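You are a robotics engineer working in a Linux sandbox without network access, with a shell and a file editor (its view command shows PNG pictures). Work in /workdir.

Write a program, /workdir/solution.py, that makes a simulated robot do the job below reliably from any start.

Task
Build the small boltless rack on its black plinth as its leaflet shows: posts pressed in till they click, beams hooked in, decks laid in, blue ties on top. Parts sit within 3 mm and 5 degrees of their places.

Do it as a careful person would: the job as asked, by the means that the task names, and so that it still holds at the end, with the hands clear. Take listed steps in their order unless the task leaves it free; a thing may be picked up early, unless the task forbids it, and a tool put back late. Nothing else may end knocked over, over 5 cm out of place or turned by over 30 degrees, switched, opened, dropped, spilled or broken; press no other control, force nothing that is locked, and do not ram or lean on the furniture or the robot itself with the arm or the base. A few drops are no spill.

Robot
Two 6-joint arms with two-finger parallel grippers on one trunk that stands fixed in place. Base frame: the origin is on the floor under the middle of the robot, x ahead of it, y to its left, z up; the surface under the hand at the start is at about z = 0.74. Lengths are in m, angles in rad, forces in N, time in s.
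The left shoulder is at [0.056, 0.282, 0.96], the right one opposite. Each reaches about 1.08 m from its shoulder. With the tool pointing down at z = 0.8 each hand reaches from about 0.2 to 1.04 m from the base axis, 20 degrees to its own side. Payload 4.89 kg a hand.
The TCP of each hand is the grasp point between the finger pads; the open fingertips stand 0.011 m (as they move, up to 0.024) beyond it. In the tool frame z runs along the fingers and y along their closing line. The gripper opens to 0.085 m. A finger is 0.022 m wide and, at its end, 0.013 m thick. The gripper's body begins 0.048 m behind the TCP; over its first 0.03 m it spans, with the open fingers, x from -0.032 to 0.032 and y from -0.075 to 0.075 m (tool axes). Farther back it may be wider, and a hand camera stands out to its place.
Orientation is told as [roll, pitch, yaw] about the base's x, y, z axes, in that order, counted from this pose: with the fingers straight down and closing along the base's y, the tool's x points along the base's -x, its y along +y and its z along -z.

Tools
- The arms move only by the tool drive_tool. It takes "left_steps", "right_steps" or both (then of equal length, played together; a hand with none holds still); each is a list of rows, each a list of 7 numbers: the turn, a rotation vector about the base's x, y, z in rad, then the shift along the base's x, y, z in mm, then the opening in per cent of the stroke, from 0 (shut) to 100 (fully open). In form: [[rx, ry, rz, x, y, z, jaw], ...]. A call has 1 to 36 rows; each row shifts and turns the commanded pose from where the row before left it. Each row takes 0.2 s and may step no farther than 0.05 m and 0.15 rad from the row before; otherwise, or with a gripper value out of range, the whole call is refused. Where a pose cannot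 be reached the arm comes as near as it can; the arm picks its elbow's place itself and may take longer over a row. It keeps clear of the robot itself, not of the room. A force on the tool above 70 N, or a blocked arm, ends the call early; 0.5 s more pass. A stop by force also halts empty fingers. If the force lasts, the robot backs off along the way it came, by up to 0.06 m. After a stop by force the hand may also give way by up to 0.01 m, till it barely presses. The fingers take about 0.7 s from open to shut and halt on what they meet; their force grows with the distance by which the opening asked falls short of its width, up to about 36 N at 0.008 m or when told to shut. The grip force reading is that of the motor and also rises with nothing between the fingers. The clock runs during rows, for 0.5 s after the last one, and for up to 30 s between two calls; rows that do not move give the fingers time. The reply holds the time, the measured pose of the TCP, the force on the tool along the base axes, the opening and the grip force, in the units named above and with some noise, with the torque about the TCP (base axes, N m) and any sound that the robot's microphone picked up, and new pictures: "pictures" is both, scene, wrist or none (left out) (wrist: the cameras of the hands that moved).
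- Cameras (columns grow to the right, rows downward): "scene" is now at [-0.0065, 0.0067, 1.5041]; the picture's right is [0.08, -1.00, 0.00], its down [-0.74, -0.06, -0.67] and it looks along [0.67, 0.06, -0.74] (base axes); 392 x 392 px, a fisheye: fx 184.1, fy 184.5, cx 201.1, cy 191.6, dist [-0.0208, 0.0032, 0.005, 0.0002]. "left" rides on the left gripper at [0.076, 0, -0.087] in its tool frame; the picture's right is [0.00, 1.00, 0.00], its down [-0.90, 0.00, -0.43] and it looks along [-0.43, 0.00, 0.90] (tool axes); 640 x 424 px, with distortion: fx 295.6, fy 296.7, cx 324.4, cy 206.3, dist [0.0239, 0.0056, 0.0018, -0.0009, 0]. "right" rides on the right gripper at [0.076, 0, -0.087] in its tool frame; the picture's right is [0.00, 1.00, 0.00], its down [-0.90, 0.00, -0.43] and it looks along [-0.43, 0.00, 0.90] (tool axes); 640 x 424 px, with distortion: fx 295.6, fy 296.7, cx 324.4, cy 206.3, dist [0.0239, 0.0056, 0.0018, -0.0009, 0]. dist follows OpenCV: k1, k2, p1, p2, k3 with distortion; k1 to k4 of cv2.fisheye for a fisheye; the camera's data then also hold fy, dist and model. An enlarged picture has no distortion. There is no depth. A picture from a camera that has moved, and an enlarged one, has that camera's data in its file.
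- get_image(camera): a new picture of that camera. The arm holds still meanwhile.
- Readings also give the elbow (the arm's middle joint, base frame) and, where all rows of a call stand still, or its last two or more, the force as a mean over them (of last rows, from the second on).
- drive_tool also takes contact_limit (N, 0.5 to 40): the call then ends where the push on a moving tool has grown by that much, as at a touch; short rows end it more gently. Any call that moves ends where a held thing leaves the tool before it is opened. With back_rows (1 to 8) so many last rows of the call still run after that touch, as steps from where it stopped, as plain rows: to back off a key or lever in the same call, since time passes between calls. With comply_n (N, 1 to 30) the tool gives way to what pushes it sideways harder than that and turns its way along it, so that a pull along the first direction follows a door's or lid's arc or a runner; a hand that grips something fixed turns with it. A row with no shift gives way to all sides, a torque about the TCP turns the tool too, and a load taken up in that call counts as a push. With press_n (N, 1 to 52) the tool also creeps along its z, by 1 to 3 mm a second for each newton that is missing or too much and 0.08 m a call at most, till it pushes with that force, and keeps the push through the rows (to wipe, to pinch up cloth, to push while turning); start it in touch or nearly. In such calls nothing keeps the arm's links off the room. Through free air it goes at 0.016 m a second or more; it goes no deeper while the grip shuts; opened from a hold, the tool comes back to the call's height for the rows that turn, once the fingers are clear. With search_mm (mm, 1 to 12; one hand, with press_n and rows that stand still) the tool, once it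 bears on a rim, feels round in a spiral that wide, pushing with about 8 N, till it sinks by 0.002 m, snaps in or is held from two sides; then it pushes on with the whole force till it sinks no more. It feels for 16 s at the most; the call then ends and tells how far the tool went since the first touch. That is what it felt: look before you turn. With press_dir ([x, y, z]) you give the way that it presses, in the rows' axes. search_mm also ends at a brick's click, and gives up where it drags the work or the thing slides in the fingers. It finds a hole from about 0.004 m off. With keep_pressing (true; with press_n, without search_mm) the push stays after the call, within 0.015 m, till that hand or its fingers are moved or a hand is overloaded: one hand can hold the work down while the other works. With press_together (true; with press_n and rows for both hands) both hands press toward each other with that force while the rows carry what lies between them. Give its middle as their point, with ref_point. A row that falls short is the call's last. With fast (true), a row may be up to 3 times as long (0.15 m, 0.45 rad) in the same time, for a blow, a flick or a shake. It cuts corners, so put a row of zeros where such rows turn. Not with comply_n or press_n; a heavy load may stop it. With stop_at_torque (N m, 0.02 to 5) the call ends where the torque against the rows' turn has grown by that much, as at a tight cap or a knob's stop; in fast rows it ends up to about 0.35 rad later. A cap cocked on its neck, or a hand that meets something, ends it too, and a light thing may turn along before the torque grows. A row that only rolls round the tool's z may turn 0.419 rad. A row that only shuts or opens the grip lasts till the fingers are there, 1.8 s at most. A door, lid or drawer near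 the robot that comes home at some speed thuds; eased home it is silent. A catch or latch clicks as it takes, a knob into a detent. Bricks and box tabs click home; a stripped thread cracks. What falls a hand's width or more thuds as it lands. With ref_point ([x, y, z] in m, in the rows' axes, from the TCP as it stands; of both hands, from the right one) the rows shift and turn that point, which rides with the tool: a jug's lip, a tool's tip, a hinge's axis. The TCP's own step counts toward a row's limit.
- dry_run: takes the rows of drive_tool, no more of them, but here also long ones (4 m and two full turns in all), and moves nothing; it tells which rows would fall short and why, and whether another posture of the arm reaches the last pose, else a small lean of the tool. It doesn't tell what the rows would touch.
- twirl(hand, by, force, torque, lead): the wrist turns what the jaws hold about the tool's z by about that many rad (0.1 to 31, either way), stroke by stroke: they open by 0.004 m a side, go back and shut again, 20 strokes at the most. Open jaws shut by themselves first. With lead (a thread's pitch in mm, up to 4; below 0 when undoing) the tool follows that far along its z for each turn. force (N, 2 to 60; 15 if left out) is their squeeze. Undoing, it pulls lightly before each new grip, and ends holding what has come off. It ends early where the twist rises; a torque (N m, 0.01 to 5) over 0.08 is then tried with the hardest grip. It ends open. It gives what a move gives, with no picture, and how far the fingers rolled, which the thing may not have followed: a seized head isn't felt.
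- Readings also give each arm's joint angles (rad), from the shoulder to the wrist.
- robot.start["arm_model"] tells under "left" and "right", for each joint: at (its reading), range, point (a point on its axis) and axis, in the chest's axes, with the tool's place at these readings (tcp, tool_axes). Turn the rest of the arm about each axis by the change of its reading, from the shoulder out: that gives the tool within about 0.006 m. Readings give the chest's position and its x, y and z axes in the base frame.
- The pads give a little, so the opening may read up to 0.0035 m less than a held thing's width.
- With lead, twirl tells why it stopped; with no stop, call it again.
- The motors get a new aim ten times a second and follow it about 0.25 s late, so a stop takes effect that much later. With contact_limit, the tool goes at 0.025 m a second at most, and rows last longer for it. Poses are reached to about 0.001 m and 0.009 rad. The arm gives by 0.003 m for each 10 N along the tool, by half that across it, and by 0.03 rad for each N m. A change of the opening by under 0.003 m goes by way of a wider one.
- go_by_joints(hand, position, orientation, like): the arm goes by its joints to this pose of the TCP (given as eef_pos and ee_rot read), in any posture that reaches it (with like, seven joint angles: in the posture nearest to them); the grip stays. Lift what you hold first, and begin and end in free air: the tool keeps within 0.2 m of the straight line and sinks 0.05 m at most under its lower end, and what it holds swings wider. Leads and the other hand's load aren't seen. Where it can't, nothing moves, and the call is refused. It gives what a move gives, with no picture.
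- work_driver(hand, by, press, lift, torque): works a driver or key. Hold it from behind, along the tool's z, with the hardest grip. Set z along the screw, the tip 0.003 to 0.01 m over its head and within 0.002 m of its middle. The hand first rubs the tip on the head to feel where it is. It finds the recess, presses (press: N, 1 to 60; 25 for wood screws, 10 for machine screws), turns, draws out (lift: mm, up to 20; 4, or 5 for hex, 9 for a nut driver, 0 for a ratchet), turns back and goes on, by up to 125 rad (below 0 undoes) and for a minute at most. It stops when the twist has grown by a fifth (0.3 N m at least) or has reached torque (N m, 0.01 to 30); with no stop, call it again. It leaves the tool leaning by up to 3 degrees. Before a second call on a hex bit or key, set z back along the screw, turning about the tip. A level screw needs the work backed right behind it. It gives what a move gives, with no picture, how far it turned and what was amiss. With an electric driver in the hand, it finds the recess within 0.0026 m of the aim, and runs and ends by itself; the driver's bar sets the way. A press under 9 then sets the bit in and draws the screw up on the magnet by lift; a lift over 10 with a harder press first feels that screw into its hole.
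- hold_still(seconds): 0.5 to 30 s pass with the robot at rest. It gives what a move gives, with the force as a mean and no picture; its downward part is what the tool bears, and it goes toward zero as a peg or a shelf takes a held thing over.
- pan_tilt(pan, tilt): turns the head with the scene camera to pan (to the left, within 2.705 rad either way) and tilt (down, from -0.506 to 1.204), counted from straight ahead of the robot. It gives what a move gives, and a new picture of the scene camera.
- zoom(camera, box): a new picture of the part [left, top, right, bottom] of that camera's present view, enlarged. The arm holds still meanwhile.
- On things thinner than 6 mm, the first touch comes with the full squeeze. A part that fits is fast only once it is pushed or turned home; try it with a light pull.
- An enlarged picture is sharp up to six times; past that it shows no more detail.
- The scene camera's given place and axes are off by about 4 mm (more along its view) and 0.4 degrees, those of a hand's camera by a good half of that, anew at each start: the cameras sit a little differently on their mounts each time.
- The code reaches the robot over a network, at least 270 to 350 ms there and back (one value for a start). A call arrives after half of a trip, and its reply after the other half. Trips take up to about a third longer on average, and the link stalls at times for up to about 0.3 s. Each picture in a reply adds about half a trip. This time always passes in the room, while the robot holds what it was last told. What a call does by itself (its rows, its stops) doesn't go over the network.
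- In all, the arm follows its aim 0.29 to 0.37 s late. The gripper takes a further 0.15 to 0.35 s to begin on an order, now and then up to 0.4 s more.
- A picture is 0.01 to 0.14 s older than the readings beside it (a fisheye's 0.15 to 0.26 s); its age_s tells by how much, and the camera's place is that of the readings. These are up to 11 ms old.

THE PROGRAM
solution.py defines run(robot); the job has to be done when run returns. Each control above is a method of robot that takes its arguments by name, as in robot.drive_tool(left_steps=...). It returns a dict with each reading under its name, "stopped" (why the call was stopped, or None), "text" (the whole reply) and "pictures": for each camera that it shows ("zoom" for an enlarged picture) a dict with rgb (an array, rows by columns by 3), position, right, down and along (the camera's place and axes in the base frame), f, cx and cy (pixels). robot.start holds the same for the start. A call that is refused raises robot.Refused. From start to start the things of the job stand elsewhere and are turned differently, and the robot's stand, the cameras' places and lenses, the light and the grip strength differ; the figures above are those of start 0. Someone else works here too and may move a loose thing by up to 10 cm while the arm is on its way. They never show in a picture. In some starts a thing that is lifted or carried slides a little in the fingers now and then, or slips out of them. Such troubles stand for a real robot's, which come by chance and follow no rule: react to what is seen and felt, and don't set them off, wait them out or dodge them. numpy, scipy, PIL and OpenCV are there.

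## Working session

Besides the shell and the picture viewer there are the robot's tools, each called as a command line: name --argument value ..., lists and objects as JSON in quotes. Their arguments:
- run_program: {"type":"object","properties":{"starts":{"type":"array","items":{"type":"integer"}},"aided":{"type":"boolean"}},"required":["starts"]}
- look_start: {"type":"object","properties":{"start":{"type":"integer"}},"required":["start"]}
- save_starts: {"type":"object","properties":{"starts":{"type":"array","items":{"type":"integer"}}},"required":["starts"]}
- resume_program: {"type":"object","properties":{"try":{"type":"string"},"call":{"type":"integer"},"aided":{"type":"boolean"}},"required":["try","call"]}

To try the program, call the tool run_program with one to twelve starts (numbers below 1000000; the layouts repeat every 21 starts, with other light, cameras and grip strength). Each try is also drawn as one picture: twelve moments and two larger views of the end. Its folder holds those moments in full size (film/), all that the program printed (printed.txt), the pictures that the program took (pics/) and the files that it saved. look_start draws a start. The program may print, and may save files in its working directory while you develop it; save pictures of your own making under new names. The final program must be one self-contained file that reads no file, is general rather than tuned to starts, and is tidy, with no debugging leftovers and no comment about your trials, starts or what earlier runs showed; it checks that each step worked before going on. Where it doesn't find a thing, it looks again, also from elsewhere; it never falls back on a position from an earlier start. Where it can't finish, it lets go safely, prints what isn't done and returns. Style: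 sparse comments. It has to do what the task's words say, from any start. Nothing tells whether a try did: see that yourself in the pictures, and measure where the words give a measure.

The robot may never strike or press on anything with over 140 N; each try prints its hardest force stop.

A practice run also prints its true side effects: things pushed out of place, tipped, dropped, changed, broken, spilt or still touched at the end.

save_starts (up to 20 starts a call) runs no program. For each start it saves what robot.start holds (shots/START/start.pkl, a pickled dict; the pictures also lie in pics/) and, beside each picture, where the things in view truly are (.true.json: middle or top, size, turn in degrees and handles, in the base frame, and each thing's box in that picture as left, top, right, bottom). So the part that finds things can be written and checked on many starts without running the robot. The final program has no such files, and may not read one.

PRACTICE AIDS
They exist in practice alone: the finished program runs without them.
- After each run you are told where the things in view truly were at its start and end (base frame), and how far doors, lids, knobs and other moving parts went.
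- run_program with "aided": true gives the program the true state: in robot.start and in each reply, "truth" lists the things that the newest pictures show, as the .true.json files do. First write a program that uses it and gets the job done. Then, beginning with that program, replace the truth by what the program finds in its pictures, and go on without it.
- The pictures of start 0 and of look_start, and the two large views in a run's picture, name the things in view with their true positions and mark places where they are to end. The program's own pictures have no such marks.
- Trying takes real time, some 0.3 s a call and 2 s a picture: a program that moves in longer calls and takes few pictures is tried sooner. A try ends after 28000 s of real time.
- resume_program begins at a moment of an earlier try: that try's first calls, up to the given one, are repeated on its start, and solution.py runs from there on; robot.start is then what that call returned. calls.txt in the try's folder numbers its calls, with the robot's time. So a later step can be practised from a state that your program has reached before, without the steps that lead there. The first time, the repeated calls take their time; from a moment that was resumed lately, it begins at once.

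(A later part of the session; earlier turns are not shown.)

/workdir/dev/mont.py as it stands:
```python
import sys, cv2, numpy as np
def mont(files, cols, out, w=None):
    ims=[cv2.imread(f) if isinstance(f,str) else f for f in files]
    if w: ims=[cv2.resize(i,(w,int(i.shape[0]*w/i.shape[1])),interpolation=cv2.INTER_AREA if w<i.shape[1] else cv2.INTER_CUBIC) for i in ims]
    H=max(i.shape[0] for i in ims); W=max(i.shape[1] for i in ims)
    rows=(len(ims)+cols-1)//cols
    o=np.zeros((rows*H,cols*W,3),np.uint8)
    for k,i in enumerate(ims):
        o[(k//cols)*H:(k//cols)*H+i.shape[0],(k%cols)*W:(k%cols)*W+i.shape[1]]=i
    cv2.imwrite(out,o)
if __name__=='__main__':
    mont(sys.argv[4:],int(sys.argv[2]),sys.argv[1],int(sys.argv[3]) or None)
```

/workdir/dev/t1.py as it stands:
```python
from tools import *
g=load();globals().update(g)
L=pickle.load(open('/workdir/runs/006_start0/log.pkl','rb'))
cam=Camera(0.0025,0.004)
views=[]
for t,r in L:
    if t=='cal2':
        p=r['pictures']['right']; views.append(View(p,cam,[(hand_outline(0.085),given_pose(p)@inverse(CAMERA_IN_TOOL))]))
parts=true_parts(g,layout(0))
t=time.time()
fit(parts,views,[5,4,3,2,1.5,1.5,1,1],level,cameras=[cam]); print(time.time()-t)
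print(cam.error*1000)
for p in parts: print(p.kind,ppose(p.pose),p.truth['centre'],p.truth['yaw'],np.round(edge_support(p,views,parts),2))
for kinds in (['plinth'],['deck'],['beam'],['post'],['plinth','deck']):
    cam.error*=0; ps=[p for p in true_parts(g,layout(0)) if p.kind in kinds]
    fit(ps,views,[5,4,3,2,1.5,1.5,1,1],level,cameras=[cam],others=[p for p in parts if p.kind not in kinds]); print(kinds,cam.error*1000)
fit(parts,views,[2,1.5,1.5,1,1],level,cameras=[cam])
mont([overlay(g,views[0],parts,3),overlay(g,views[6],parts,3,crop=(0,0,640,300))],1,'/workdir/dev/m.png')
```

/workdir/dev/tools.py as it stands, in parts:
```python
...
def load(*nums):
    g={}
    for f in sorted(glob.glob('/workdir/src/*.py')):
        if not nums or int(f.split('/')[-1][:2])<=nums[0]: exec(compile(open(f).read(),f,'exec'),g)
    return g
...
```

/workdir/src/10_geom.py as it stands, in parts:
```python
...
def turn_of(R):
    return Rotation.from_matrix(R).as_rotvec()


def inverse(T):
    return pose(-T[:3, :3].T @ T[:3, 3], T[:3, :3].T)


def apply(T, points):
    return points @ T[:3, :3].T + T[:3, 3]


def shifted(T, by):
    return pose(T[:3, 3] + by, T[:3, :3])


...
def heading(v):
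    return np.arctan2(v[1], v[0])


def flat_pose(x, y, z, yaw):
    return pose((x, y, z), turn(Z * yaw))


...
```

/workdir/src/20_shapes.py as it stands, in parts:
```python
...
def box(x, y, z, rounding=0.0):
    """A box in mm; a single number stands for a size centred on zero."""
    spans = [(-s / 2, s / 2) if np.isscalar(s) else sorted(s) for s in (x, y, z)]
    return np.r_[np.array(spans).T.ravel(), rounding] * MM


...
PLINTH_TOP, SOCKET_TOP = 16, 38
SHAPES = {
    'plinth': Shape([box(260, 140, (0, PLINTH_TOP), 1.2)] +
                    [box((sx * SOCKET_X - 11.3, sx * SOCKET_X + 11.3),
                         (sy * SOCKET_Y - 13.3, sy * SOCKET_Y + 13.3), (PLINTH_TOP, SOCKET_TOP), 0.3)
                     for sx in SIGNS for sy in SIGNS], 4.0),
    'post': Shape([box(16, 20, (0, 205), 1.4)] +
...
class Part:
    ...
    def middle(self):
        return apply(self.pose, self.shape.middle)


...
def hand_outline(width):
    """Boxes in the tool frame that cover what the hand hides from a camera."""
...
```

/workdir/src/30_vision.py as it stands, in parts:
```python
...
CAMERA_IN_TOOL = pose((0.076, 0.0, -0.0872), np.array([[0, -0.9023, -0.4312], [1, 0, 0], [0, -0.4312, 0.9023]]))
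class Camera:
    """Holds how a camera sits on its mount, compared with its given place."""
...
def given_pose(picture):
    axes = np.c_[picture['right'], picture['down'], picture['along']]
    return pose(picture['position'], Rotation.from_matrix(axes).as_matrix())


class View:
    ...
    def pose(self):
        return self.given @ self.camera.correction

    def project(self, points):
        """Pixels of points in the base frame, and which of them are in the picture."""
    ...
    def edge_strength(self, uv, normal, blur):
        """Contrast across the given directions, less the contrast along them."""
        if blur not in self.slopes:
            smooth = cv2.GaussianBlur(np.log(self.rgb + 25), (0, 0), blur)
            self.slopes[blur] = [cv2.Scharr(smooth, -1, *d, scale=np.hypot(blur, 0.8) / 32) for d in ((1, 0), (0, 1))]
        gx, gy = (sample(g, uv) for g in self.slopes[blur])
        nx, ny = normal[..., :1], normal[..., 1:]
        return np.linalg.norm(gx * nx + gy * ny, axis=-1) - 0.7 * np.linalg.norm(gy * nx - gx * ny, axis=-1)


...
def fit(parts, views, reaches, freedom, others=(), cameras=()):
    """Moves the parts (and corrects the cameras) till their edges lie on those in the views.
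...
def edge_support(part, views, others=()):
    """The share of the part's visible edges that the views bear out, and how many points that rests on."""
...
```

View /workdir/dev/m.png

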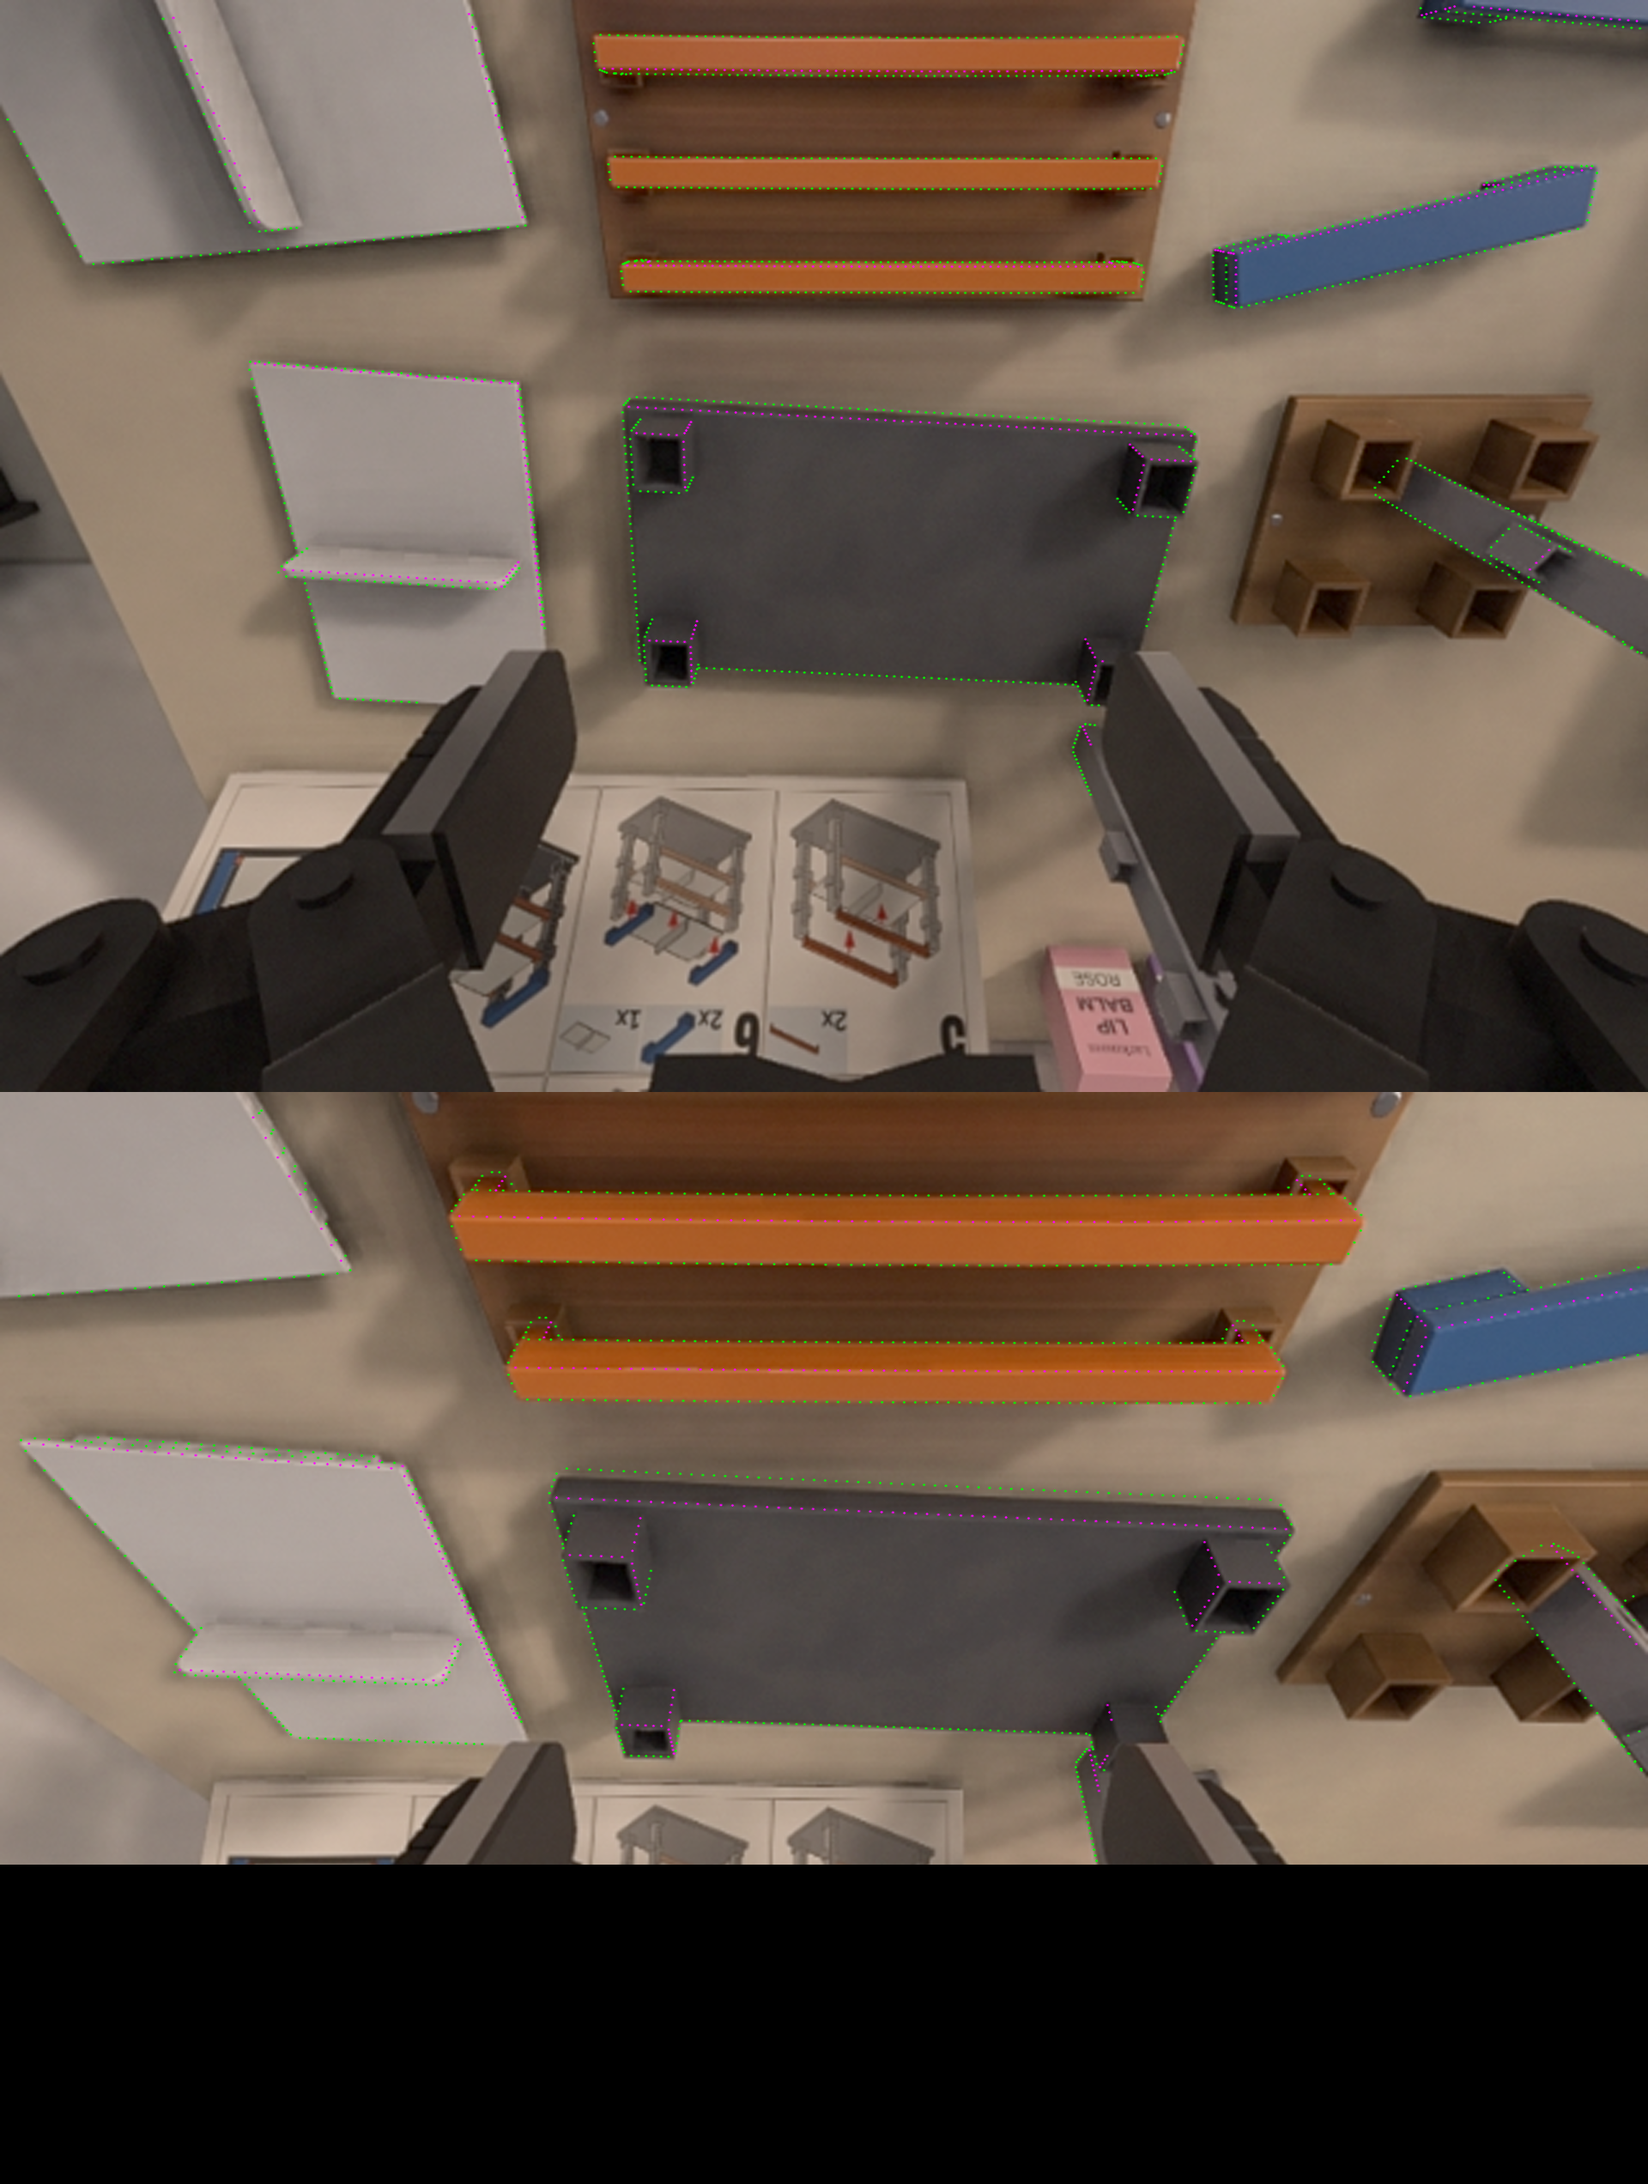

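```bash
cd /workdir; python3 - <<'E'
import re
s=open('src/20_shapes.py').read()
s=s.replace("box(260, 140, (0, PLINTH_TOP), 1.2)","box(260, 140, (4, PLINTH_TOP), 1.2)")
open('src/20_shapes.py','w').write(s)
s=open('src/30_vision.py').read()
s=s.replace("""            smooth = cv2.GaussianBlur(np.log(self.rgb + 25), (0, 0), blur)
            self.slopes[blur] = [cv2.Scharr(smooth, -1, *d, scale=np.hypot(blur, 0.8) / 32) for d in ((1, 0), (0, 1))]
""","""            smooth = cv2.GaussianBlur(self.rgb, (0, 0), blur)
            light = cv2.GaussianBlur(self.rgb.mean(2), (0, 0), 8 * blur + 4)[..., None] + 25
            self.slopes[blur] = [cv2.Scharr(smooth, -1, *d, scale=np.hypot(blur, 0.8) / 32) / light
                                 for d in ((1, 0), (0, 1))]
""")
open('src/30_vision.py','w').write(s)
E
cd dev; sed -i '/^mont/d' t1.py; python3 t1.py
cat > /workdir/dev/arm0.py <<'E'
import pickle
np.set_printoptions(precision=2,suppress=True,linewidth=200)
TOOL_DOWN = np.diag([-1.0, 1.0, -1.0])
def rpy(r,p,y): return Rotation.from_euler('xyz',[r,p,y],degrees=True).as_matrix()@TOOL_DOWN
def pp(T): return '%s %s'%(np.round(T[:3,3]*1000,2),np.round(Rotation.from_matrix(T[:3,:3]).as_euler('xyz',degrees=True),2))
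LOG=[]
class A:
    def __init__(s,robot,h):
        s.r,s.h=robot,h; s.last=robot.start; s.jaw=100; s.bias=np.zeros(3); s.cam=Camera(0.0025,0.004)
    @property
    def tool(s): return pose(s.last[s.h+'_eef_pos']+s.bias,Rotation.from_euler('xyz',s.last[s.h+'_ee_rot']).as_matrix()@TOOL_DOWN)
    @property
    def F(s): return np.array(s.last[s.h+'_contact_force'])
    def say(s,t):
        snd=[l for l in s.last['text'].split('\n') if not l.startswith(('left','right','chest','head','time','pictures'))]
        print(t,s.last['time_s'],s.tool[:3,3]*1000,np.degrees(s.last[s.h+'_ee_rot']),'F',s.F,'T',s.last[s.h+'_torque'],'w',s.last[s.h+'_grip_width'],snd)
    def rows(s,rows,**kw):
        s.last=s.r.drive_tool(**{s.h+'_steps':[[float(x) for x in r] for r in rows]},**kw); return s.last
    def to(s,T,step=0.04,hold=0,**kw):
        T0=s.tool; d=T[:3,3]-T0[:3,3]; w=turn_of(T[:3,:3]@T0[:3,:3].T)
        n=int(max(1,np.ceil(np.linalg.norm(d)/step),np.ceil(np.linalg.norm(w)/0.13)))
        rows=[[*(w/n),*(d/n*1000),s.jaw]]*n+[[0]*6+[s.jaw]]*hold
        while rows:
            s.rows(rows[:36],**kw); rows=rows[36:]
            if s.last['stopped']: s.say('stop'); break
    def by(s,d,n=1,hold=0,**kw): s.rows([[0,0,0,*(np.array(d)/n),s.jaw]]*n+[[0]*6+[s.jaw]]*hold,**kw)
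    def grip(s,j): s.jaw=j; s.rows([[0]*6+[j]]*2); s.say('grip')
    def look(s,tag='',box=None):
        if box is None:
            s.rows([[0]*6+[s.jaw]],pictures='wrist'); p=s.last['pictures'][s.h]
        else:
            s.last=s.r.zoom(camera=s.h,box=[int(b) for b in box]); p=s.last['pictures']['zoom']
        T=given_pose(p)@inverse(CAMERA_IN_TOOL); s.bias=T[:3,3]-s.last[s.h+'_eef_pos']; s.seen=T
        LOG.append((tag,s.h,p,s.last[s.h+'_grip_width']))
        return View(p,s.cam,[(hand_outline(s.last[s.h+'_grip_width']),T)])
    def aim(s,tgt,d,R):
        C=pose((0,0,0),R)@CAMERA_IN_TOOL
        s.to(pose(np.array(tgt)-C[:3,2]*d-C[:3,3],R))
    def zoom(s,v,P,k,tag=''):
        (u,w),_=v.project(np.array(P)); a,b=320/k,212/k; u=np.clip(u,a,640-a); w=np.clip(w,b,424-b)
        return s.look(tag,[u-a,w-b,u+a,w+b])
def truth_parts(things):
    out=[]
    for t in things:
        k=t['name'].split()[-1]
        if k in SHAPES: out.append(Part(k,flat_pose(*t['centre'][:2],t['foot_top_z'][0],t['yaw']*DEG)))
    return out
def near(parts,k,xy): return min((p for p in parts if p.kind==k),key=lambda p:np.linalg.norm(p.middle[:2]-xy))
E
cat > /workdir/dev/e1.py <<'E'
def run(robot):
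    try: go(robot)
    finally: pickle.dump(LOG,open('log.pkl','wb'))
def go(robot):
    l,r=A(robot,'left'),A(robot,'right')
    parts=truth_parts(robot.start['truth']); pl=near(parts,'plinth',(0,0))
    r.to(pose((0.6,-0.45,1.1),rpy(0,0,0)))
    vs=[]
    for a in ((0,-10,0),(0,-10,-60),(0,-15,-100)):
        l.aim((0.8,0.03,0.77),0.42,rpy(*a)); vs.append(l.look('cal'))
    fit(parts,vs,[5,3,2,1.5,1],level,cameras=[l.cam]); print('cam',l.cam.error*1000)
    for p in parts: print(p.kind,pp(p.pose))
    post=near(parts,'post',(0.86,0.163))
    yaw=heading(post.pose[:3,0])/DEG+90
    G=pose(apply(post.pose,np.array([0,0,0.200]))-rpy(0,-30,yaw)[:,2]*0.012,rpy(0,-30,yaw))
    l.jaw=55; l.to(shifted(G,Z*0.07)); v=l.look('pre'); fit([post],[v],[4,2,1.5,1],level,parts[:0]); print('post',pp(post.pose),edge_support(post,[v]))
    yaw=heading(post.pose[:3,0])/DEG+90
    G=pose(apply(post.pose,np.array([0,0,0.190]))-rpy(0,-30,yaw)[:,2]*0.012,rpy(0,-30,yaw))
    l.to(G,0.02); l.to(G); l.grip(0); g=inverse(l.tool)@post.pose; print('g',pp(g))
    l.by((0,0,60),3); l.say('lift')
    S=pl.pose@pose((-0.110,0.052,0.016))
    l.to(shifted(S,Z*0.05)@inverse(g)); l.to(shifted(S,Z*0.028)@inverse(g))
    v=l.look('above'); post.pose=l.seen@g; fit([post],[v],[3,2,1.5,1],lambda p:np.repeat([0.02,0.002],3)); g=inverse(l.seen)@post.pose; print('g',pp(g),edge_support(post,[v]))
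    fit([pl],[v],[2,1.5,1],level,[post]); print('pl',pp(pl.pose)); S=pl.pose@pose((-0.110,0.052,0.016))
    r.aim(apply(S,np.array([0,0,0.025])),0.3,rpy(0,-40,80)); w=r.look('obs')
    for k in range(2): l.to(shifted(S,Z*0.025)@inverse(g)); print('err',pp(inverse(S)@l.tool@g))
    r.zoom(w,apply(S,np.array([0,0,0.022])),6,'obs')
    for k in range(22):
        l.by((0,0,-2 if k<11 else -1),hold=2); l.say('down %.1f'%((inverse(S)@l.tool@g)[2,3]*1000))
        if l.F[2]>35: break
    r.zoom(w,apply(S,np.array([0,0,0.022])),6,'obs')
    for k in range(8):
        l.by((0,0,2),hold=2); l.say('up %.1f'%((inverse(S)@l.tool@g)[2,3]*1000))
        if l.F[2]<3: break
    l.grip(55); v=l.look('rel'); fit([post],[v],[3,2,1.5,1],free) ; post.pose=S.copy(); fit([post],[v],[3,2,1.5,1],free); print('rel',pp(inverse(S)@post.pose))
    l.grip(0)
    for k in range(6):
        l.by((-1.5,0,0),hold=2); l.say('side')
    l.by((9,0,0),3)
    for k in range(4):
        l.by((0,0,1.5),hold=2); l.say('pull')
    l.by((0,0,-6),3)
    l.grip(55); l.by((-30,0,60),3); v=l.look('end'); fit([pl],[v],[4,2,1.5,1],level,[post]); print('pl',pp(pl.pose))
E
cd /workdir; cat src/[123]*.py dev/arm0.py dev/e1.py > solution.py
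```

```text
3.402963638305664
[-0.656  2.183 -3.125 -0.737  0.253 -0.385]
plinth [897.48 -72.24 740.18] [  0.    -0.   -92.89] [0.898, -0.072, 0.759] -93.0 [   0.72 2005.8 ]
beam [653.38 -85.39 747.66] [ -0.    -0.   -89.97] [0.654, -0.085, 0.761] -90.0 [  0.83 744.6 ]
beam [690.52 -85.29 748.59] [  0.     0.   -90.04] [0.691, -0.085, 0.761] -90.0 [  0.76 955.  ]
deck [ 699.64 -324.97  740.92] [  0.    -0.   -84.35] [0.7, -0.325, 0.757] -84.0 [  0.81 857.2 ]
beam [727.4  -85.14 748.71] [  0.    -0.   -89.98] [0.728, -0.085, 0.761] -90.0 [   0.81 1193.  ]
beam [764.45 -85.14 748.62] [  0.    -0.   -89.95] [0.765, -0.085, 0.761] -90.0 [   0.74 1309.8 ]
deck [ 898.05 -308.05  741.41] [ 0.   -0.   -4.19] [0.899, -0.308, 0.757] -4.0 [  0.77 959.  ]
tie [672.07 179.74 739.78] [-0.   -0.   -5.75] [0.674, 0.18, 0.75] -6.0 [  0.64 338.  ]
tie [752.25 122.71 740.29] [-0.    0.   13.22] [0.753, 0.123, 0.75] 13.0 [  0.71 692.6 ]
post [1020.6    43.64  740.01] [  0.     0.   -97.96] [1.021, 0.044, 0.842] -97.0 [  0.73 418.4 ]
post [858.24 161.99 748.19] [   0.      0.   -115.03] [0.86, 0.163, 0.85] -116.0 [  0.64 388.6 ]
post [1041.13  106.    741.26] [   0.      0.   -163.89] [1.043, 0.107, 0.842] -161.0 [  0.8 206.6]
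post [880.88 218.25 748.22] [  0.    -0.   -20.45] [0.883, 0.22, 0.85] -25.0 [ 0.63 61.  ]
['plinth'] [-0.897  0.683 -2.925 -0.251  0.096 -0.435]
['deck'] [ 1.086  1.927 -3.297 -0.521  0.836 -0.684]
['beam'] [-1.666  1.443 -2.093 -0.492 -0.053 -0.207]
['post'] [ 0.831  1.152 -0.522 -0.627  0.462  0.517]
['plinth', 'deck'] [ 0.407  2.224 -3.249 -0.705  0.607 -0.7  ]
```

run_program --starts '[0]' --aided true

```text
start 0: the program crashed; ended at 40 s after 21 calls; force stops 0; side effects: cr post1 is still touched; picture: runs/008_start0/film.png
truly, at the start (base frame, m): rack plinth middle [0.898, -0.072, 0.759], turned -93.0 degrees; rack beam middle [0.654, -0.085, 0.761], turned -90.0 degrees; rack beam middle [0.691, -0.085, 0.761], turned -90.0 degrees; rack deck middle [0.7, -0.325, 0.757], turned -84.0 degrees; rack beam middle [0.728, -0.085, 0.761], turned -90.0 degrees; rack beam middle [0.765, -0.085, 0.761], turned -90.0 degrees; rack deck middle [0.899, -0.308, 0.757], turned -4.0 degrees; end tie middle [0.674, 0.18, 0.75], turned -6.0 degrees; end tie middle [0.753, 0.123, 0.75], turned 13.0 degrees; rack post middle [1.021, 0.044, 0.842], turned -97.0 degrees; rack post middle [0.86, 0.163, 0.85], turned -116.0 degrees; rack post middle [1.043, 0.107, 0.842], turned -161.0 degrees; rack post middle [0.883, 0.22, 0.85], turned -25.0 degrees; white tray middle [0.73, 0.44, 0.76], turned -90.0 degrees
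truly, at the end (base frame, m): rack plinth middle [0.898, -0.072, 0.759], turned -93.0 degrees; rack beam middle [0.654, -0.085, 0.761], turned -90.0 degrees; rack beam middle [0.691, -0.085, 0.761], turned -90.0 degrees; rack deck middle [0.7, -0.325, 0.757], turned -84.0 degrees; rack beam middle [0.728, -0.085, 0.761], turned -90.0 degrees; rack beam middle [0.765, -0.085, 0.761], turned -90.0 degrees; rack deck middle [0.899, -0.308, 0.757], turned -4.0 degrees; end tie middle [0.674, 0.18, 0.75], turned -6.0 degrees; end tie middle [0.753, 0.123, 0.75], turned 13.0 degrees; rack post middle [1.021, 0.044, 0.842], turned -97.0 degrees; rack post middle [0.956, 0.035, 0.882], turned -93.0 degrees; rack post middle [1.043, 0.107, 0.842], turned -161.0 degrees; rack post middle [0.883, 0.22, 0.85], turned -25.0 degrees; counter rack leaflet middle [1.141, -0.239, 0.873], turned -91.0 degrees; lip balm box middle [1.215, 0.065, 0.779], turned -92.0 degrees; lip balm box middle [1.219, 0.135, 0.779], turned -85.0 degrees
cam [ 0.16  2.59  1.2   1.25 -1.47 -3.53]
plinth [899.4  -73.86 738.57] [ -0.   -0.  -92.9]
beam [654.86 -83.7  747.19] [  0.    -0.   -90.03]
beam [691.84 -86.63 747.74] [  0.     0.   -89.98]
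deck [ 700.86 -325.9   740.26] [  0.     0.   -84.38]
beam [728.84 -86.17 747.69] [  0.    -0.   -89.93]
beam [765.83 -85.95 747.65] [  0.  -0. -90.]
deck [ 899.28 -309.41  740.43] [ 0.  -0.  -4.2]
tie [673.98 178.12 738.04] [ 0.   -0.   -5.88]
tie [753.85 121.45 738.3 ] [-0.   -0.   13.32]
post [1024.35   43.26  738.  ] [  0.    -0.   -88.19]
post [860.29 166.94 751.35] [  -0.     -0.   -117.79]
post [1052.16  107.2   737.59] [   0.     -0.   -155.65]
post [882.14 222.92 751.74] [ -0.     0.   -30.79]
post [860.76 167.14 749.93] [  -0.     -0.   -115.14] (np.float64(0.25813339938795604), np.float64(199.8))
grip 25.3 [855.14 170.13 950.03] [  0.17 -30.08 -25.32] F [-0.3  0.7  0.8] T [-0.05, 0.01, 0.04] w 0.0161 []
g [ 94.79  -0.83 176.34] [149.92   0.08 -90.16]
lift 26.9 [ 856.24  170.23 1010.83] [  0.29 -29.97 -25.27] F [ 0.1  0.1 -1. ] T [-0.04, -0.02, -0.04] w 0.0161 []
g [ 93.94  -0.99 178.81] [150.69   0.42 -90.11] (np.float64(0.7960397203321147), np.float64(215.8))
pl [898.2  -73.11 739.46] [ -0.    -0.   -92.77]
err [-0.27  0.82 25.9 ] [ 0.2   0.03 -0.17]
err [ 0.34 -1.19 24.05] [-0.32 -0.07  0.34]
Traceback (most recent call last):
  File "solution.py", line 392, in run
    try: go(robot)
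         ~~^^^^^^^
  File "solution.py", line 417, in go
    r.zoom(w,apply(S,np.array([0,0,0.022])),6,'obs')
    ~~~~~~^^^^^^^^^^^^^^^^^^^^^^^^^^^^^^^^^^^^^^^^^^
  File "solution.py", line 383, in zoom
    return s.look(tag,[u-a,w-b,u+a,w+b])
           ~~~~~~^^^^^^^^^^^^^^^^^^^^^^^
  File "solution.py", line 375, in look
    T=given_pose(p)@inverse(CAMERA_IN_TOOL); s.bias=T[:3,3]-s.last[s.h+'_eef_pos']; s.seen=T
                                                            ~~~~~~^^^^^^^^^^^^^^^^
KeyError: 'right_eef_pos'
```

```bash
cd /workdir; d=$(ls -d runs/* | tail -1); cat $d/printed.txt | cut -c1-260; cat > dev/showlog.py <<'E'
import sys,cv2,numpy as np,pickle
sys.path.insert(0,'/workdir/dev')
from mont import mont
L=pickle.load(open(sys.argv[1]+'/log.pkl','rb'))
ims=[]
for e in L:
    t,h,p=e[:3]
    if len(sys.argv)>2 and t not in sys.argv[2:]: continue
    i=(255*(p['rgb'][::-1,::-1,::-1]/255.)**0.7).astype(np.uint8).copy(); cv2.putText(i,t,(5,20),0,0.7,(0,255,255),2); ims.append(i)
mont(ims[:12],3,'/workdir/dev/m.png')
E
python3 dev/showlog.py $d pre above obs rel end
```

```text
cam [ 0.16  2.59  1.2   1.25 -1.47 -3.53]
plinth [899.4  -73.86 738.57] [ -0.   -0.  -92.9]
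beam [654.86 -83.7  747.19] [  0.    -0.   -90.03]
beam [691.84 -86.63 747.74] [  0.     0.   -89.98]
deck [ 700.86 -325.9   740.26] [  0.     0.   -84.38]
beam [728.84 -86.17 747.69] [  0.    -0.   -89.93]
beam [765.83 -85.95 747.65] [  0.  -0. -90.]
deck [ 899.28 -309.41  740.43] [ 0.  -0.  -4.2]
tie [673.98 178.12 738.04] [ 0.   -0.   -5.88]
tie [753.85 121.45 738.3 ] [-0.   -0.   13.32]
post [1024.35   43.26  738.  ] [  0.    -0.   -88.19]
post [860.29 166.94 751.35] [  -0.     -0.   -117.79]
post [1052.16  107.2   737.59] [   0.     -0.   -155.65]
post [882.14 222.92 751.74] [ -0.     0.   -30.79]
post [860.76 167.14 749.93] [  -0.     -0.   -115.14] (np.float64(0.25813339938795604), np.float64(199.8))
grip 25.3 [855.14 170.13 950.03] [  0.17 -30.08 -25.32] F [-0.3  0.7  0.8] T [-0.05, 0.01, 0.04] w 0.0161 []
g [ 94.79  -0.83 176.34] [149.92   0.08 -90.16]
lift 26.9 [ 856.24  170.23 1010.83] [  0.29 -29.97 -25.27] F [ 0.1  0.1 -1. ] T [-0.04, -0.02, -0.04] w 0.0161 []
g [ 93.94  -0.99 178.81] [150.69   0.42 -90.11] (np.float64(0.7960397203321147), np.float64(215.8))
pl [898.2  -73.11 739.46] [ -0.    -0.   -92.77]
err [-0.27  0.82 25.9 ] [ 0.2   0.03 -0.17]
err [ 0.34 -1.19 24.05] [-0.32 -0.07  0.34]
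Traceback (most recent call last):
  File "solution.py", line 392, in run
    try: go(robot)
         ~~^^^^^^^
  File "solution.py", line 417, in go
    r.zoom(w,apply(S,np.array([0,0,0.022])),6,'obs')
    ~~~~~~^^^^^^^^^^^^^^^^^^^^^^^^^^^^^^^^^^^^^^^^^^
  File "solution.py", line 383, in zoom
    return s.look(tag,[u-a,w-b,u+a,w+b])
           ~~~~~~^^^^^^^^^^^^^^^^^^^^^^^
  File "solution.py", line 375, in look
    T=given_pose(p)@inverse(CAMERA_IN_TOOL); s.bias=T[:3,3]-s.last[s.h+'_eef_pos']; s.seen=T
                                                            ~~~~~~^^^^^^^^^^^^^^^^
KeyError: 'right_eef_pos'
```

View /workdir/dev/m.png

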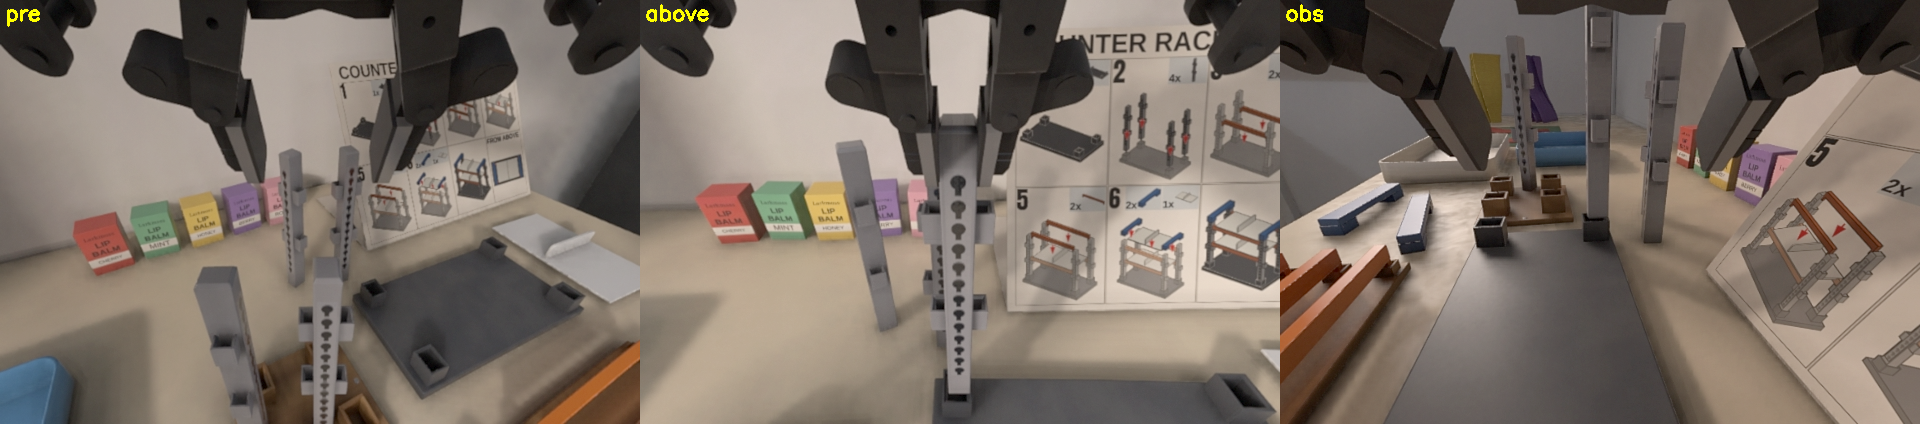

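```bash
cd /workdir; python3 - <<'E'
s=open('dev/arm0.py').read()
s=s.replace("s.last=s.r.zoom(camera=s.h,box=[int(b) for b in box]); p=s.last['pictures']['zoom']","p=s.r.zoom(camera=s.h,box=[int(b) for b in box])['pictures']['zoom']")
open('dev/arm0.py','w').write(s)
s=open('dev/e1.py').read()
s=s.replace("for k in range(2): l.to(shifted(S,Z*0.025)@inverse(g)); print('err',pp(inverse(S)@l.tool@g))","for k in range(1): l.to(shifted(S,Z*0.025)@inverse(g)); print('err',pp(inverse(S)@l.tool@g))")
s=s.replace("fit(parts,vs,[5,3,2,1.5,1]","fit(parts,vs,[8,6,5,4,3,2,1.5,1]")
open('dev/e1.py','w').write(s)
E
cat src/[123]*.py dev/arm0.py dev/e1.py > solution.py
```

```text
(no output)
```

run_program --starts '[0]' --aided true

```text
start 0: the program ran to its end; ended at 109 s after 64 calls; force stops 0; side effects: none; picture: runs/009_start0/film.png
truly, at the start (base frame, m): rack plinth middle [0.898, -0.072, 0.759], turned -93.0 degrees; rack beam middle [0.654, -0.085, 0.761], turned -90.0 degrees; rack beam middle [0.691, -0.085, 0.761], turned -90.0 degrees; rack deck middle [0.7, -0.325, 0.757], turned -84.0 degrees; rack beam middle [0.728, -0.085, 0.761], turned -90.0 degrees; rack beam middle [0.765, -0.085, 0.761], turned -90.0 degrees; rack deck middle [0.899, -0.308, 0.757], turned -4.0 degrees; end tie middle [0.674, 0.18, 0.75], turned -6.0 degrees; end tie middle [0.753, 0.123, 0.75], turned 13.0 degrees; rack post middle [1.021, 0.044, 0.842], turned -97.0 degrees; rack post middle [0.86, 0.163, 0.85], turned -116.0 degrees; rack post middle [1.043, 0.107, 0.842], turned -161.0 degrees; rack post middle [0.883, 0.22, 0.85], turned -25.0 degrees; white tray middle [0.73, 0.44, 0.76], turned -90.0 degrees
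truly, at the end (base frame, m): rack plinth middle [0.899, -0.071, 0.759], turned -93.0 degrees; rack beam middle [0.654, -0.085, 0.761], turned -90.0 degrees; rack beam middle [0.691, -0.085, 0.761], turned -90.0 degrees; rack deck middle [0.7, -0.325, 0.757], turned -84.0 degrees; rack beam middle [0.728, -0.085, 0.761], turned -90.0 degrees; rack beam middle [0.765, -0.085, 0.761], turned -90.0 degrees; rack deck middle [0.899, -0.308, 0.757], turned -4.0 degrees; end tie middle [0.674, 0.18, 0.75], turned -6.0 degrees; end tie middle [0.753, 0.123, 0.75], turned 13.0 degrees; rack post middle [1.021, 0.044, 0.842], turned -97.0 degrees; rack post middle [0.957, 0.036, 0.86], turned -92.0 degrees; rack post middle [1.043, 0.107, 0.842], turned -161.0 degrees; rack post middle [0.883, 0.22, 0.85], turned -25.0 degrees; counter rack leaflet middle [1.141, -0.239, 0.873], turned -91.0 degrees; lip balm box middle [1.215, 0.065, 0.779], turned -92.0 degrees; lip balm box middle [1.219, 0.135, 0.779], turned -85.0 degrees
 0.2 64.6 [948.33  33.79 957.39] [  0.17 -29.79  -2.12] F [0.5 1.  3.8] T [-0.1, -0.05, -0.01] w 0.0159 []
down 0.2 66.2 [948.43  33.69 957.39] [  0.29 -29.79  -2.12] F [-3.7  2.8  4.9] T [-0.04, 0.04, 0.01] w 0.0159 []
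down 0.2 67.9 [948.53  33.79 957.39] [  0.17 -29.79  -2.12] F [-3.6  1.1  6.1] T [-0.05, 0.07, 0.02] w 0.0159 []
down 0.1 69.5 [948.03  34.19 957.29] [  0.17 -29.91  -2.12] F [-4.9  3.3  8.1] T [-0.07, 0.02, -0.01] w 0.0159 []
down 0.1 71.0 [948.03  34.19 957.29] [  0.17 -29.91  -2.12] F [-3.7  2.9  9.9] T [-0.05, 0.02, 0.01] w 0.0159 []
down 0.1 72.7 [948.03  34.19 957.29] [  0.17 -29.91  -2.12] F [-4.2  4.1 12.1] T [-0.04, 0.04, 0.0] w 0.0159 []
up 0.1 74.8 [948.03  34.19 957.29] [  0.17 -29.91  -2.12] F [-4.9  3.1  7.9] T [-0.04, -0.05, 0.04] w 0.0159 []
up 0.1 76.4 [948.13  34.19 957.29] [  0.23 -29.85  -2.01] F [-4.3  3.8  5.3] T [-0.08, -0.1, 0.04] w 0.0159 []
up 0.1 77.9 [948.23  34.19 957.29] [  0.23 -29.91  -2.06] F [-5.6  4.   2. ] T [-0.07, -0.12, 0.04] w 0.0159 []
grip 80.8 [948.03  34.29 957.29] [  0.17 -29.91  -2.01] F [ 0.1 -0.5 -0.3] T [0.0, 0.0, 0.03] w 0.0474 []
rel [-0.71  1.07 -1.12] [ 0.07 -0.16  0.54]
grip 84.5 [948.22  34.43 956.85] [  0.17 -29.91  -2.01] F [-0.5 -0.4  0.6] T [-0.01, 0.02, -0.01] w 0.016 []
side 86.1 [948.12  34.23 956.85] [  0.17 -29.91  -2.01] F [2.2 3.  0.9] T [0.06, -0.23, -0.03] w 0.016 []
side 87.7 [948.12  34.43 956.65] [  0.17 -29.97  -2.01] F [4.7 1.7 1. ] T [0.04, -0.2, -0.03] w 0.016 []
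side 89.2 [946.72  34.73 957.05] [  0.17 -30.08  -1.89] F [8.5 3.  1.2] T [0.03, -0.38, 0.01] w 0.016 []
side 90.8 [946.32  35.23 957.35] [  0.   -30.19  -1.89] F [9.2 1.5 2. ] T [-0.02, -0.54, 0.11] w 0.016 []
side 92.5 [944.12  35.53 957.75] [  0.   -30.48  -1.89] F [8.1 2.1 4.6] T [-0.06, -0.15, 0.2] w 0.016 []
side 94.1 [943.62  35.63 957.85] [  0.   -30.48  -1.78] F [8.5 3.6 4.5] T [-0.05, -0.3, 0.16] w 0.016 []
pull 97.3 [949.22  35.63 956.85] [  0.23 -29.56  -2.29] F [-3.5  5.1  1. ] T [0.01, 0.03, -0.02] w 0.016 []
pull 98.9 [949.32  35.33 956.75] [  0.17 -29.51  -2.29] F [-2.2  5.2 -3. ] T [0.0, -0.05, -0.01] w 0.016 []
pull 100.5 [949.22  33.73 959.65] [  0.52 -29.51  -2.46] F [ 1.5  1.7 -1.5] T [0.21, 0.0, 0.04] w 0.016 ['heard: pop']
pull 102.2 [949.22  34.13 961.35] [  0.4  -29.51  -2.41] F [-0.5  1.1 -0.6] T [0.13, 0.08, 0.02] w 0.016 []
grip 105.7 [949.02  33.83 955.85] [  0.17 -29.68  -2.41] F [-0.1  0.1  0. ] T [-0.03, -0.06, 0.02] w 0.047 []
pl [898.93 -72.59 740.41] [ -0.    -0.   -92.84]
```

```bash
cd /workdir; d=$(ls -d runs/* | tail -1); cat $d/printed.txt | cut -c1-260; python3 dev/showlog.py $d obs rel end
```

```text
cam [ 0.53  2.65 -0.03  1.6  -0.66 -4.11]
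plinth [899.56 -73.51 739.64] [ -0.    -0.   -92.85]
beam [655.1  -86.59 748.09] [ -0.    -0.   -89.86]
beam [692.26 -86.36 749.08] [  0.     0.   -89.84]
deck [ 701.4  -325.76  741.28] [  0.    0.  -84.3]
beam [729.05 -86.16 748.57] [ -0.  -0. -90.]
beam [766.15 -86.16 748.37] [  0.    -0.   -89.94]
deck [ 899.49 -308.85  741.58] [ 0.    0.   -4.02]
tie [673.92 178.07 739.33] [ 0.   -0.   -5.82]
tie [753.87 121.51 739.45] [-0.   -0.   13.39]
post [1022.19   43.01  739.96] [  0.     0.   -97.45]
post [860.6  161.75 747.78] [   0.     -0.   -117.81]
post [1056.8   102.46  731.6 ] [   0.     -0.   -153.91]
post [883.82 218.93 748.03] [  0.    -0.   -25.23]
post [859.23 162.67 749.29] [   0.     -0.   -116.15] (np.float64(0.8190897656973918), np.float64(197.8))
grip 24.1 [853.68 166.25 948.92] [ -0.29 -29.91 -25.78] F [ 0.3 -0.1  0.7] T [0.0, 0.01, 0.0] w 0.0159 []
g [ 93.85   0.07 176.32] [150.09  -0.1  -89.68]
lift 25.7 [ 854.98  166.25 1009.92] [ -0.29 -29.91 -25.78] F [ 0.3 -0.1 -1.3] T [-0.01, -0.01, 0.03] w 0.0159 []
g [ 92.87   0.44 178.13] [150.68   0.25 -89.7 ] (np.float64(0.8181316554964747), np.float64(215.8))
pl [898.09 -73.73 740.46] [ -0.    -0.   -92.59]
err [-0.44  1.28 25.59] [0.35 0.28 0.22]
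down 23.7 38.8 [949.03  33.29 980.89] [  0.29 -29.74  -2.23] F [-0.1 -0.5 -0.6] T [0.02, 0.02, 0.02] w 0.0159 []
down 21.4 40.5 [949.03  33.09 978.59] [  0.29 -29.74  -2.23] F [ 0.4 -0.5 -0.6] T [0.0, 0.06, -0.01] w 0.0159 []
down 19.0 42.1 [949.03  33.29 976.19] [  0.29 -29.74  -2.23] F [-0.4  0.3 -0.8] T [0.01, 0.04, -0.01] w 0.0159 []
down 17.9 43.8 [948.83  33.19 975.09] [  0.4  -29.68  -2.18] F [-0.1  0.1 -0.5] T [0.03, -0.01, -0.01] w 0.0159 []
down 15.5 45.5 [948.73  33.39 972.69] [  0.29 -29.68  -2.18] F [-0.1  0.8 -1.1] T [0.0, 0.04, -0.02] w 0.0159 []
down 13.7 47.1 [949.03  33.29 970.89] [  0.29 -29.62  -2.18] F [-1.1  0.2 -0.9] T [0.03, -0.03, -0.02] w 0.0159 []
down 11.2 48.7 [948.93  33.29 968.39] [  0.29 -29.62  -2.18] F [-0.8 -0.3 -2.2] T [0.02, 0.04, 0.04] w 0.0159 []
down 10.0 50.3 [948.83  33.49 967.19] [  0.29 -29.62  -2.18] F [-0.6  0.6 -1.4] T [0.0, 0.01, -0.03] w 0.0159 []
down 7.3 51.9 [949.03  33.29 964.49] [  0.29 -29.68  -2.18] F [ 0.5 -0.2 -0.3] T [-0.01, 0.02, -0.02] w 0.0159 []
down 5.5 53.5 [949.43  33.49 962.69] [  0.29 -29.62  -2.18] F [-0.3  0.5 -1.8] T [0.02, -0.01, 0.0] w 0.0159 []
down 3.1 55.1 [949.13  33.29 960.29] [  0.29 -29.62  -2.18] F [ 0.6  0.3 -1.9] T [-0.03, 0.03, -0.01] w 0.0159 []
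down 2.8 56.6 [949.23  33.29 959.99] [  0.29 -29.62  -2.18] F [ 0.1  0.2 -0.8] T [0.0, 0.06, -0.02] w 0.0159 []
down 1.6 58.2 [949.53  33.39 958.79] [  0.29 -29.62  -2.18] F [-0.2 -0.7 -1.5] T [-0.01, 0.02, 0.02] w 0.0159 []
down 1.4 59.8 [949.63  33.39 958.59] [  0.29 -29.62  -2.18] F [-0.9 -0.6 -0.6] T [-0.01, 0.02, 0.0] w 0.0159 []
down 1.1 61.4 [949.33  33.39 958.29] [  0.29 -29.68  -2.18] F [ 0.1 -0.2  2. ] T [-0.02, 0.0, 0.0] w 0.0159 []
down 0.2 63.1 [948.43  33.79 957.39] [  0.29 -29.79  -2.12] F [-2.4  0.7  1.8] T [-0.03, -0.06, -0.01] w 0.0159 ['heard: snap']
down 0.2 64.6 [948.33  33.79 957.39] [  0.17 -29.79  -2.12] F [0.5 1.  3.8] T [-0.1, -0.05, -0.01] w 0.0159 []
down 0.2 66.2 [948.43  33.69 957.39] [  0.29 -29.79  -2.12] F [-3.7  2.8  4.9] T [-0.04, 0.04, 0.01] w 0.0159 []
down 0.2 67.9 [948.53  33.79 957.39] [  0.17 -29.79  -2.12] F [-3.6  1.1  6.1] T [-0.05, 0.07, 0.02] w 0.0159 []
down 0.1 69.5 [948.03  34.19 957.29] [  0.17 -29.91  -2.12] F [-4.9  3.3  8.1] T [-0.07, 0.02, -0.01] w 0.0159 []
down 0.1 71.0 [948.03  34.19 957.29] [  0.17 -29.91  -2.12] F [-3.7  2.9  9.9] T [-0.05, 0.02, 0.01] w 0.0159 []
down 0.1 72.7 [948.03  34.19 957.29] [  0.17 -29.91  -2.12] F [-4.2  4.1 12.1] T [-0.04, 0.04, 0.0] w 0.0159 []
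up 0.1 74.8 [948.03  34.19 957.29] [  0.17 -29.91  -2.12] F [-4.9  3.1  7.9] T [-0.04, -0.05, 0.04] w 0.0159 []
up 0.1 76.4 [948.13  34.19 957.29] [  0.23 -29.85  -2.01] F [-4.3  3.8  5.3] T [-0.08, -0.1, 0.04] w 0.0159 []
up 0.1 77.9 [948.23  34.19 957.29] [  0.23 -29.91  -2.06] F [-5.6  4.   2. ] T [-0.07, -0.12, 0.04] w 0.0159 []
grip 80.8 [948.03  34.29 957.29] [  0.17 -29.91  -2.01] F [ 0.1 -0.5 -0.3] T [0.0, 0.0, 0.03] w 0.0474 []
rel [-0.71  1.07 -1.12] [ 0.07 -0.16  0.54]
grip 84.5 [948.22  34.43 956.85] [  0.17 -29.91  -2.01] F [-0.5 -0.4  0.6] T [-0.01, 0.02, -0.01] w 0.016 []
side 86.1 [948.12  34.23 956.85] [  0.17 -29.91  -2.01] F [2.2 3.  0.9] T [0.06, -0.23, -0.03] w 0.016 []
side 87.7 [948.12  34.43 956.65] [  0.17 -29.97  -2.01] F [4.7 1.7 1. ] T [0.04, -0.2, -0.03] w 0.016 []
side 89.2 [946.72  34.73 957.05] [  0.17 -30.08  -1.89] F [8.5 3.  1.2] T [0.03, -0.38, 0.01] w 0.016 []
side 90.8 [946.32  35.23 957.35] [  0.   -30.19  -1.89] F [9.2 1.5 2. ] T [-0.02, -0.54, 0.11] w 0.016 []
side 92.5 [944.12  35.53 957.75] [  0.   -30.48  -1.89] F [8.1 2.1 4.6] T [-0.06, -0.15, 0.2] w 0.016 []
side 94.1 [943.62  35.63 957.85] [  0.   -30.48  -1.78] F [8.5 3.6 4.5] T [-0.05, -0.3, 0.16] w 0.016 []
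pull 97.3 [949.22  35.63 956.85] [  0.23 -29.56  -2.29] F [-3.5  5.1  1. ] T [0.01, 0.03, -0.02] w 0.016 []
pull 98.9 [949.32  35.33 956.75] [  0.17 -29.51  -2.29] F [-2.2  5.2 -3. ] T [0.0, -0.05, -0.01] w 0.016 []
pull 100.5 [949.22  33.73 959.65] [  0.52 -29.51  -2.46] F [ 1.5  1.7 -1.5] T [0.21, 0.0, 0.04] w 0.016 ['heard: pop']
pull 102.2 [949.22  34.13 961.35] [  0.4  -29.51  -2.41] F [-0.5  1.1 -0.6] T [0.13, 0.08, 0.02] w 0.016 []
grip 105.7 [949.02  33.83 955.85] [  0.17 -29.68  -2.41] F [-0.1  0.1  0. ] T [-0.03, -0.06, 0.02] w 0.047 []
pl [898.93 -72.59 740.41] [ -0.    -0.   -92.84]
```

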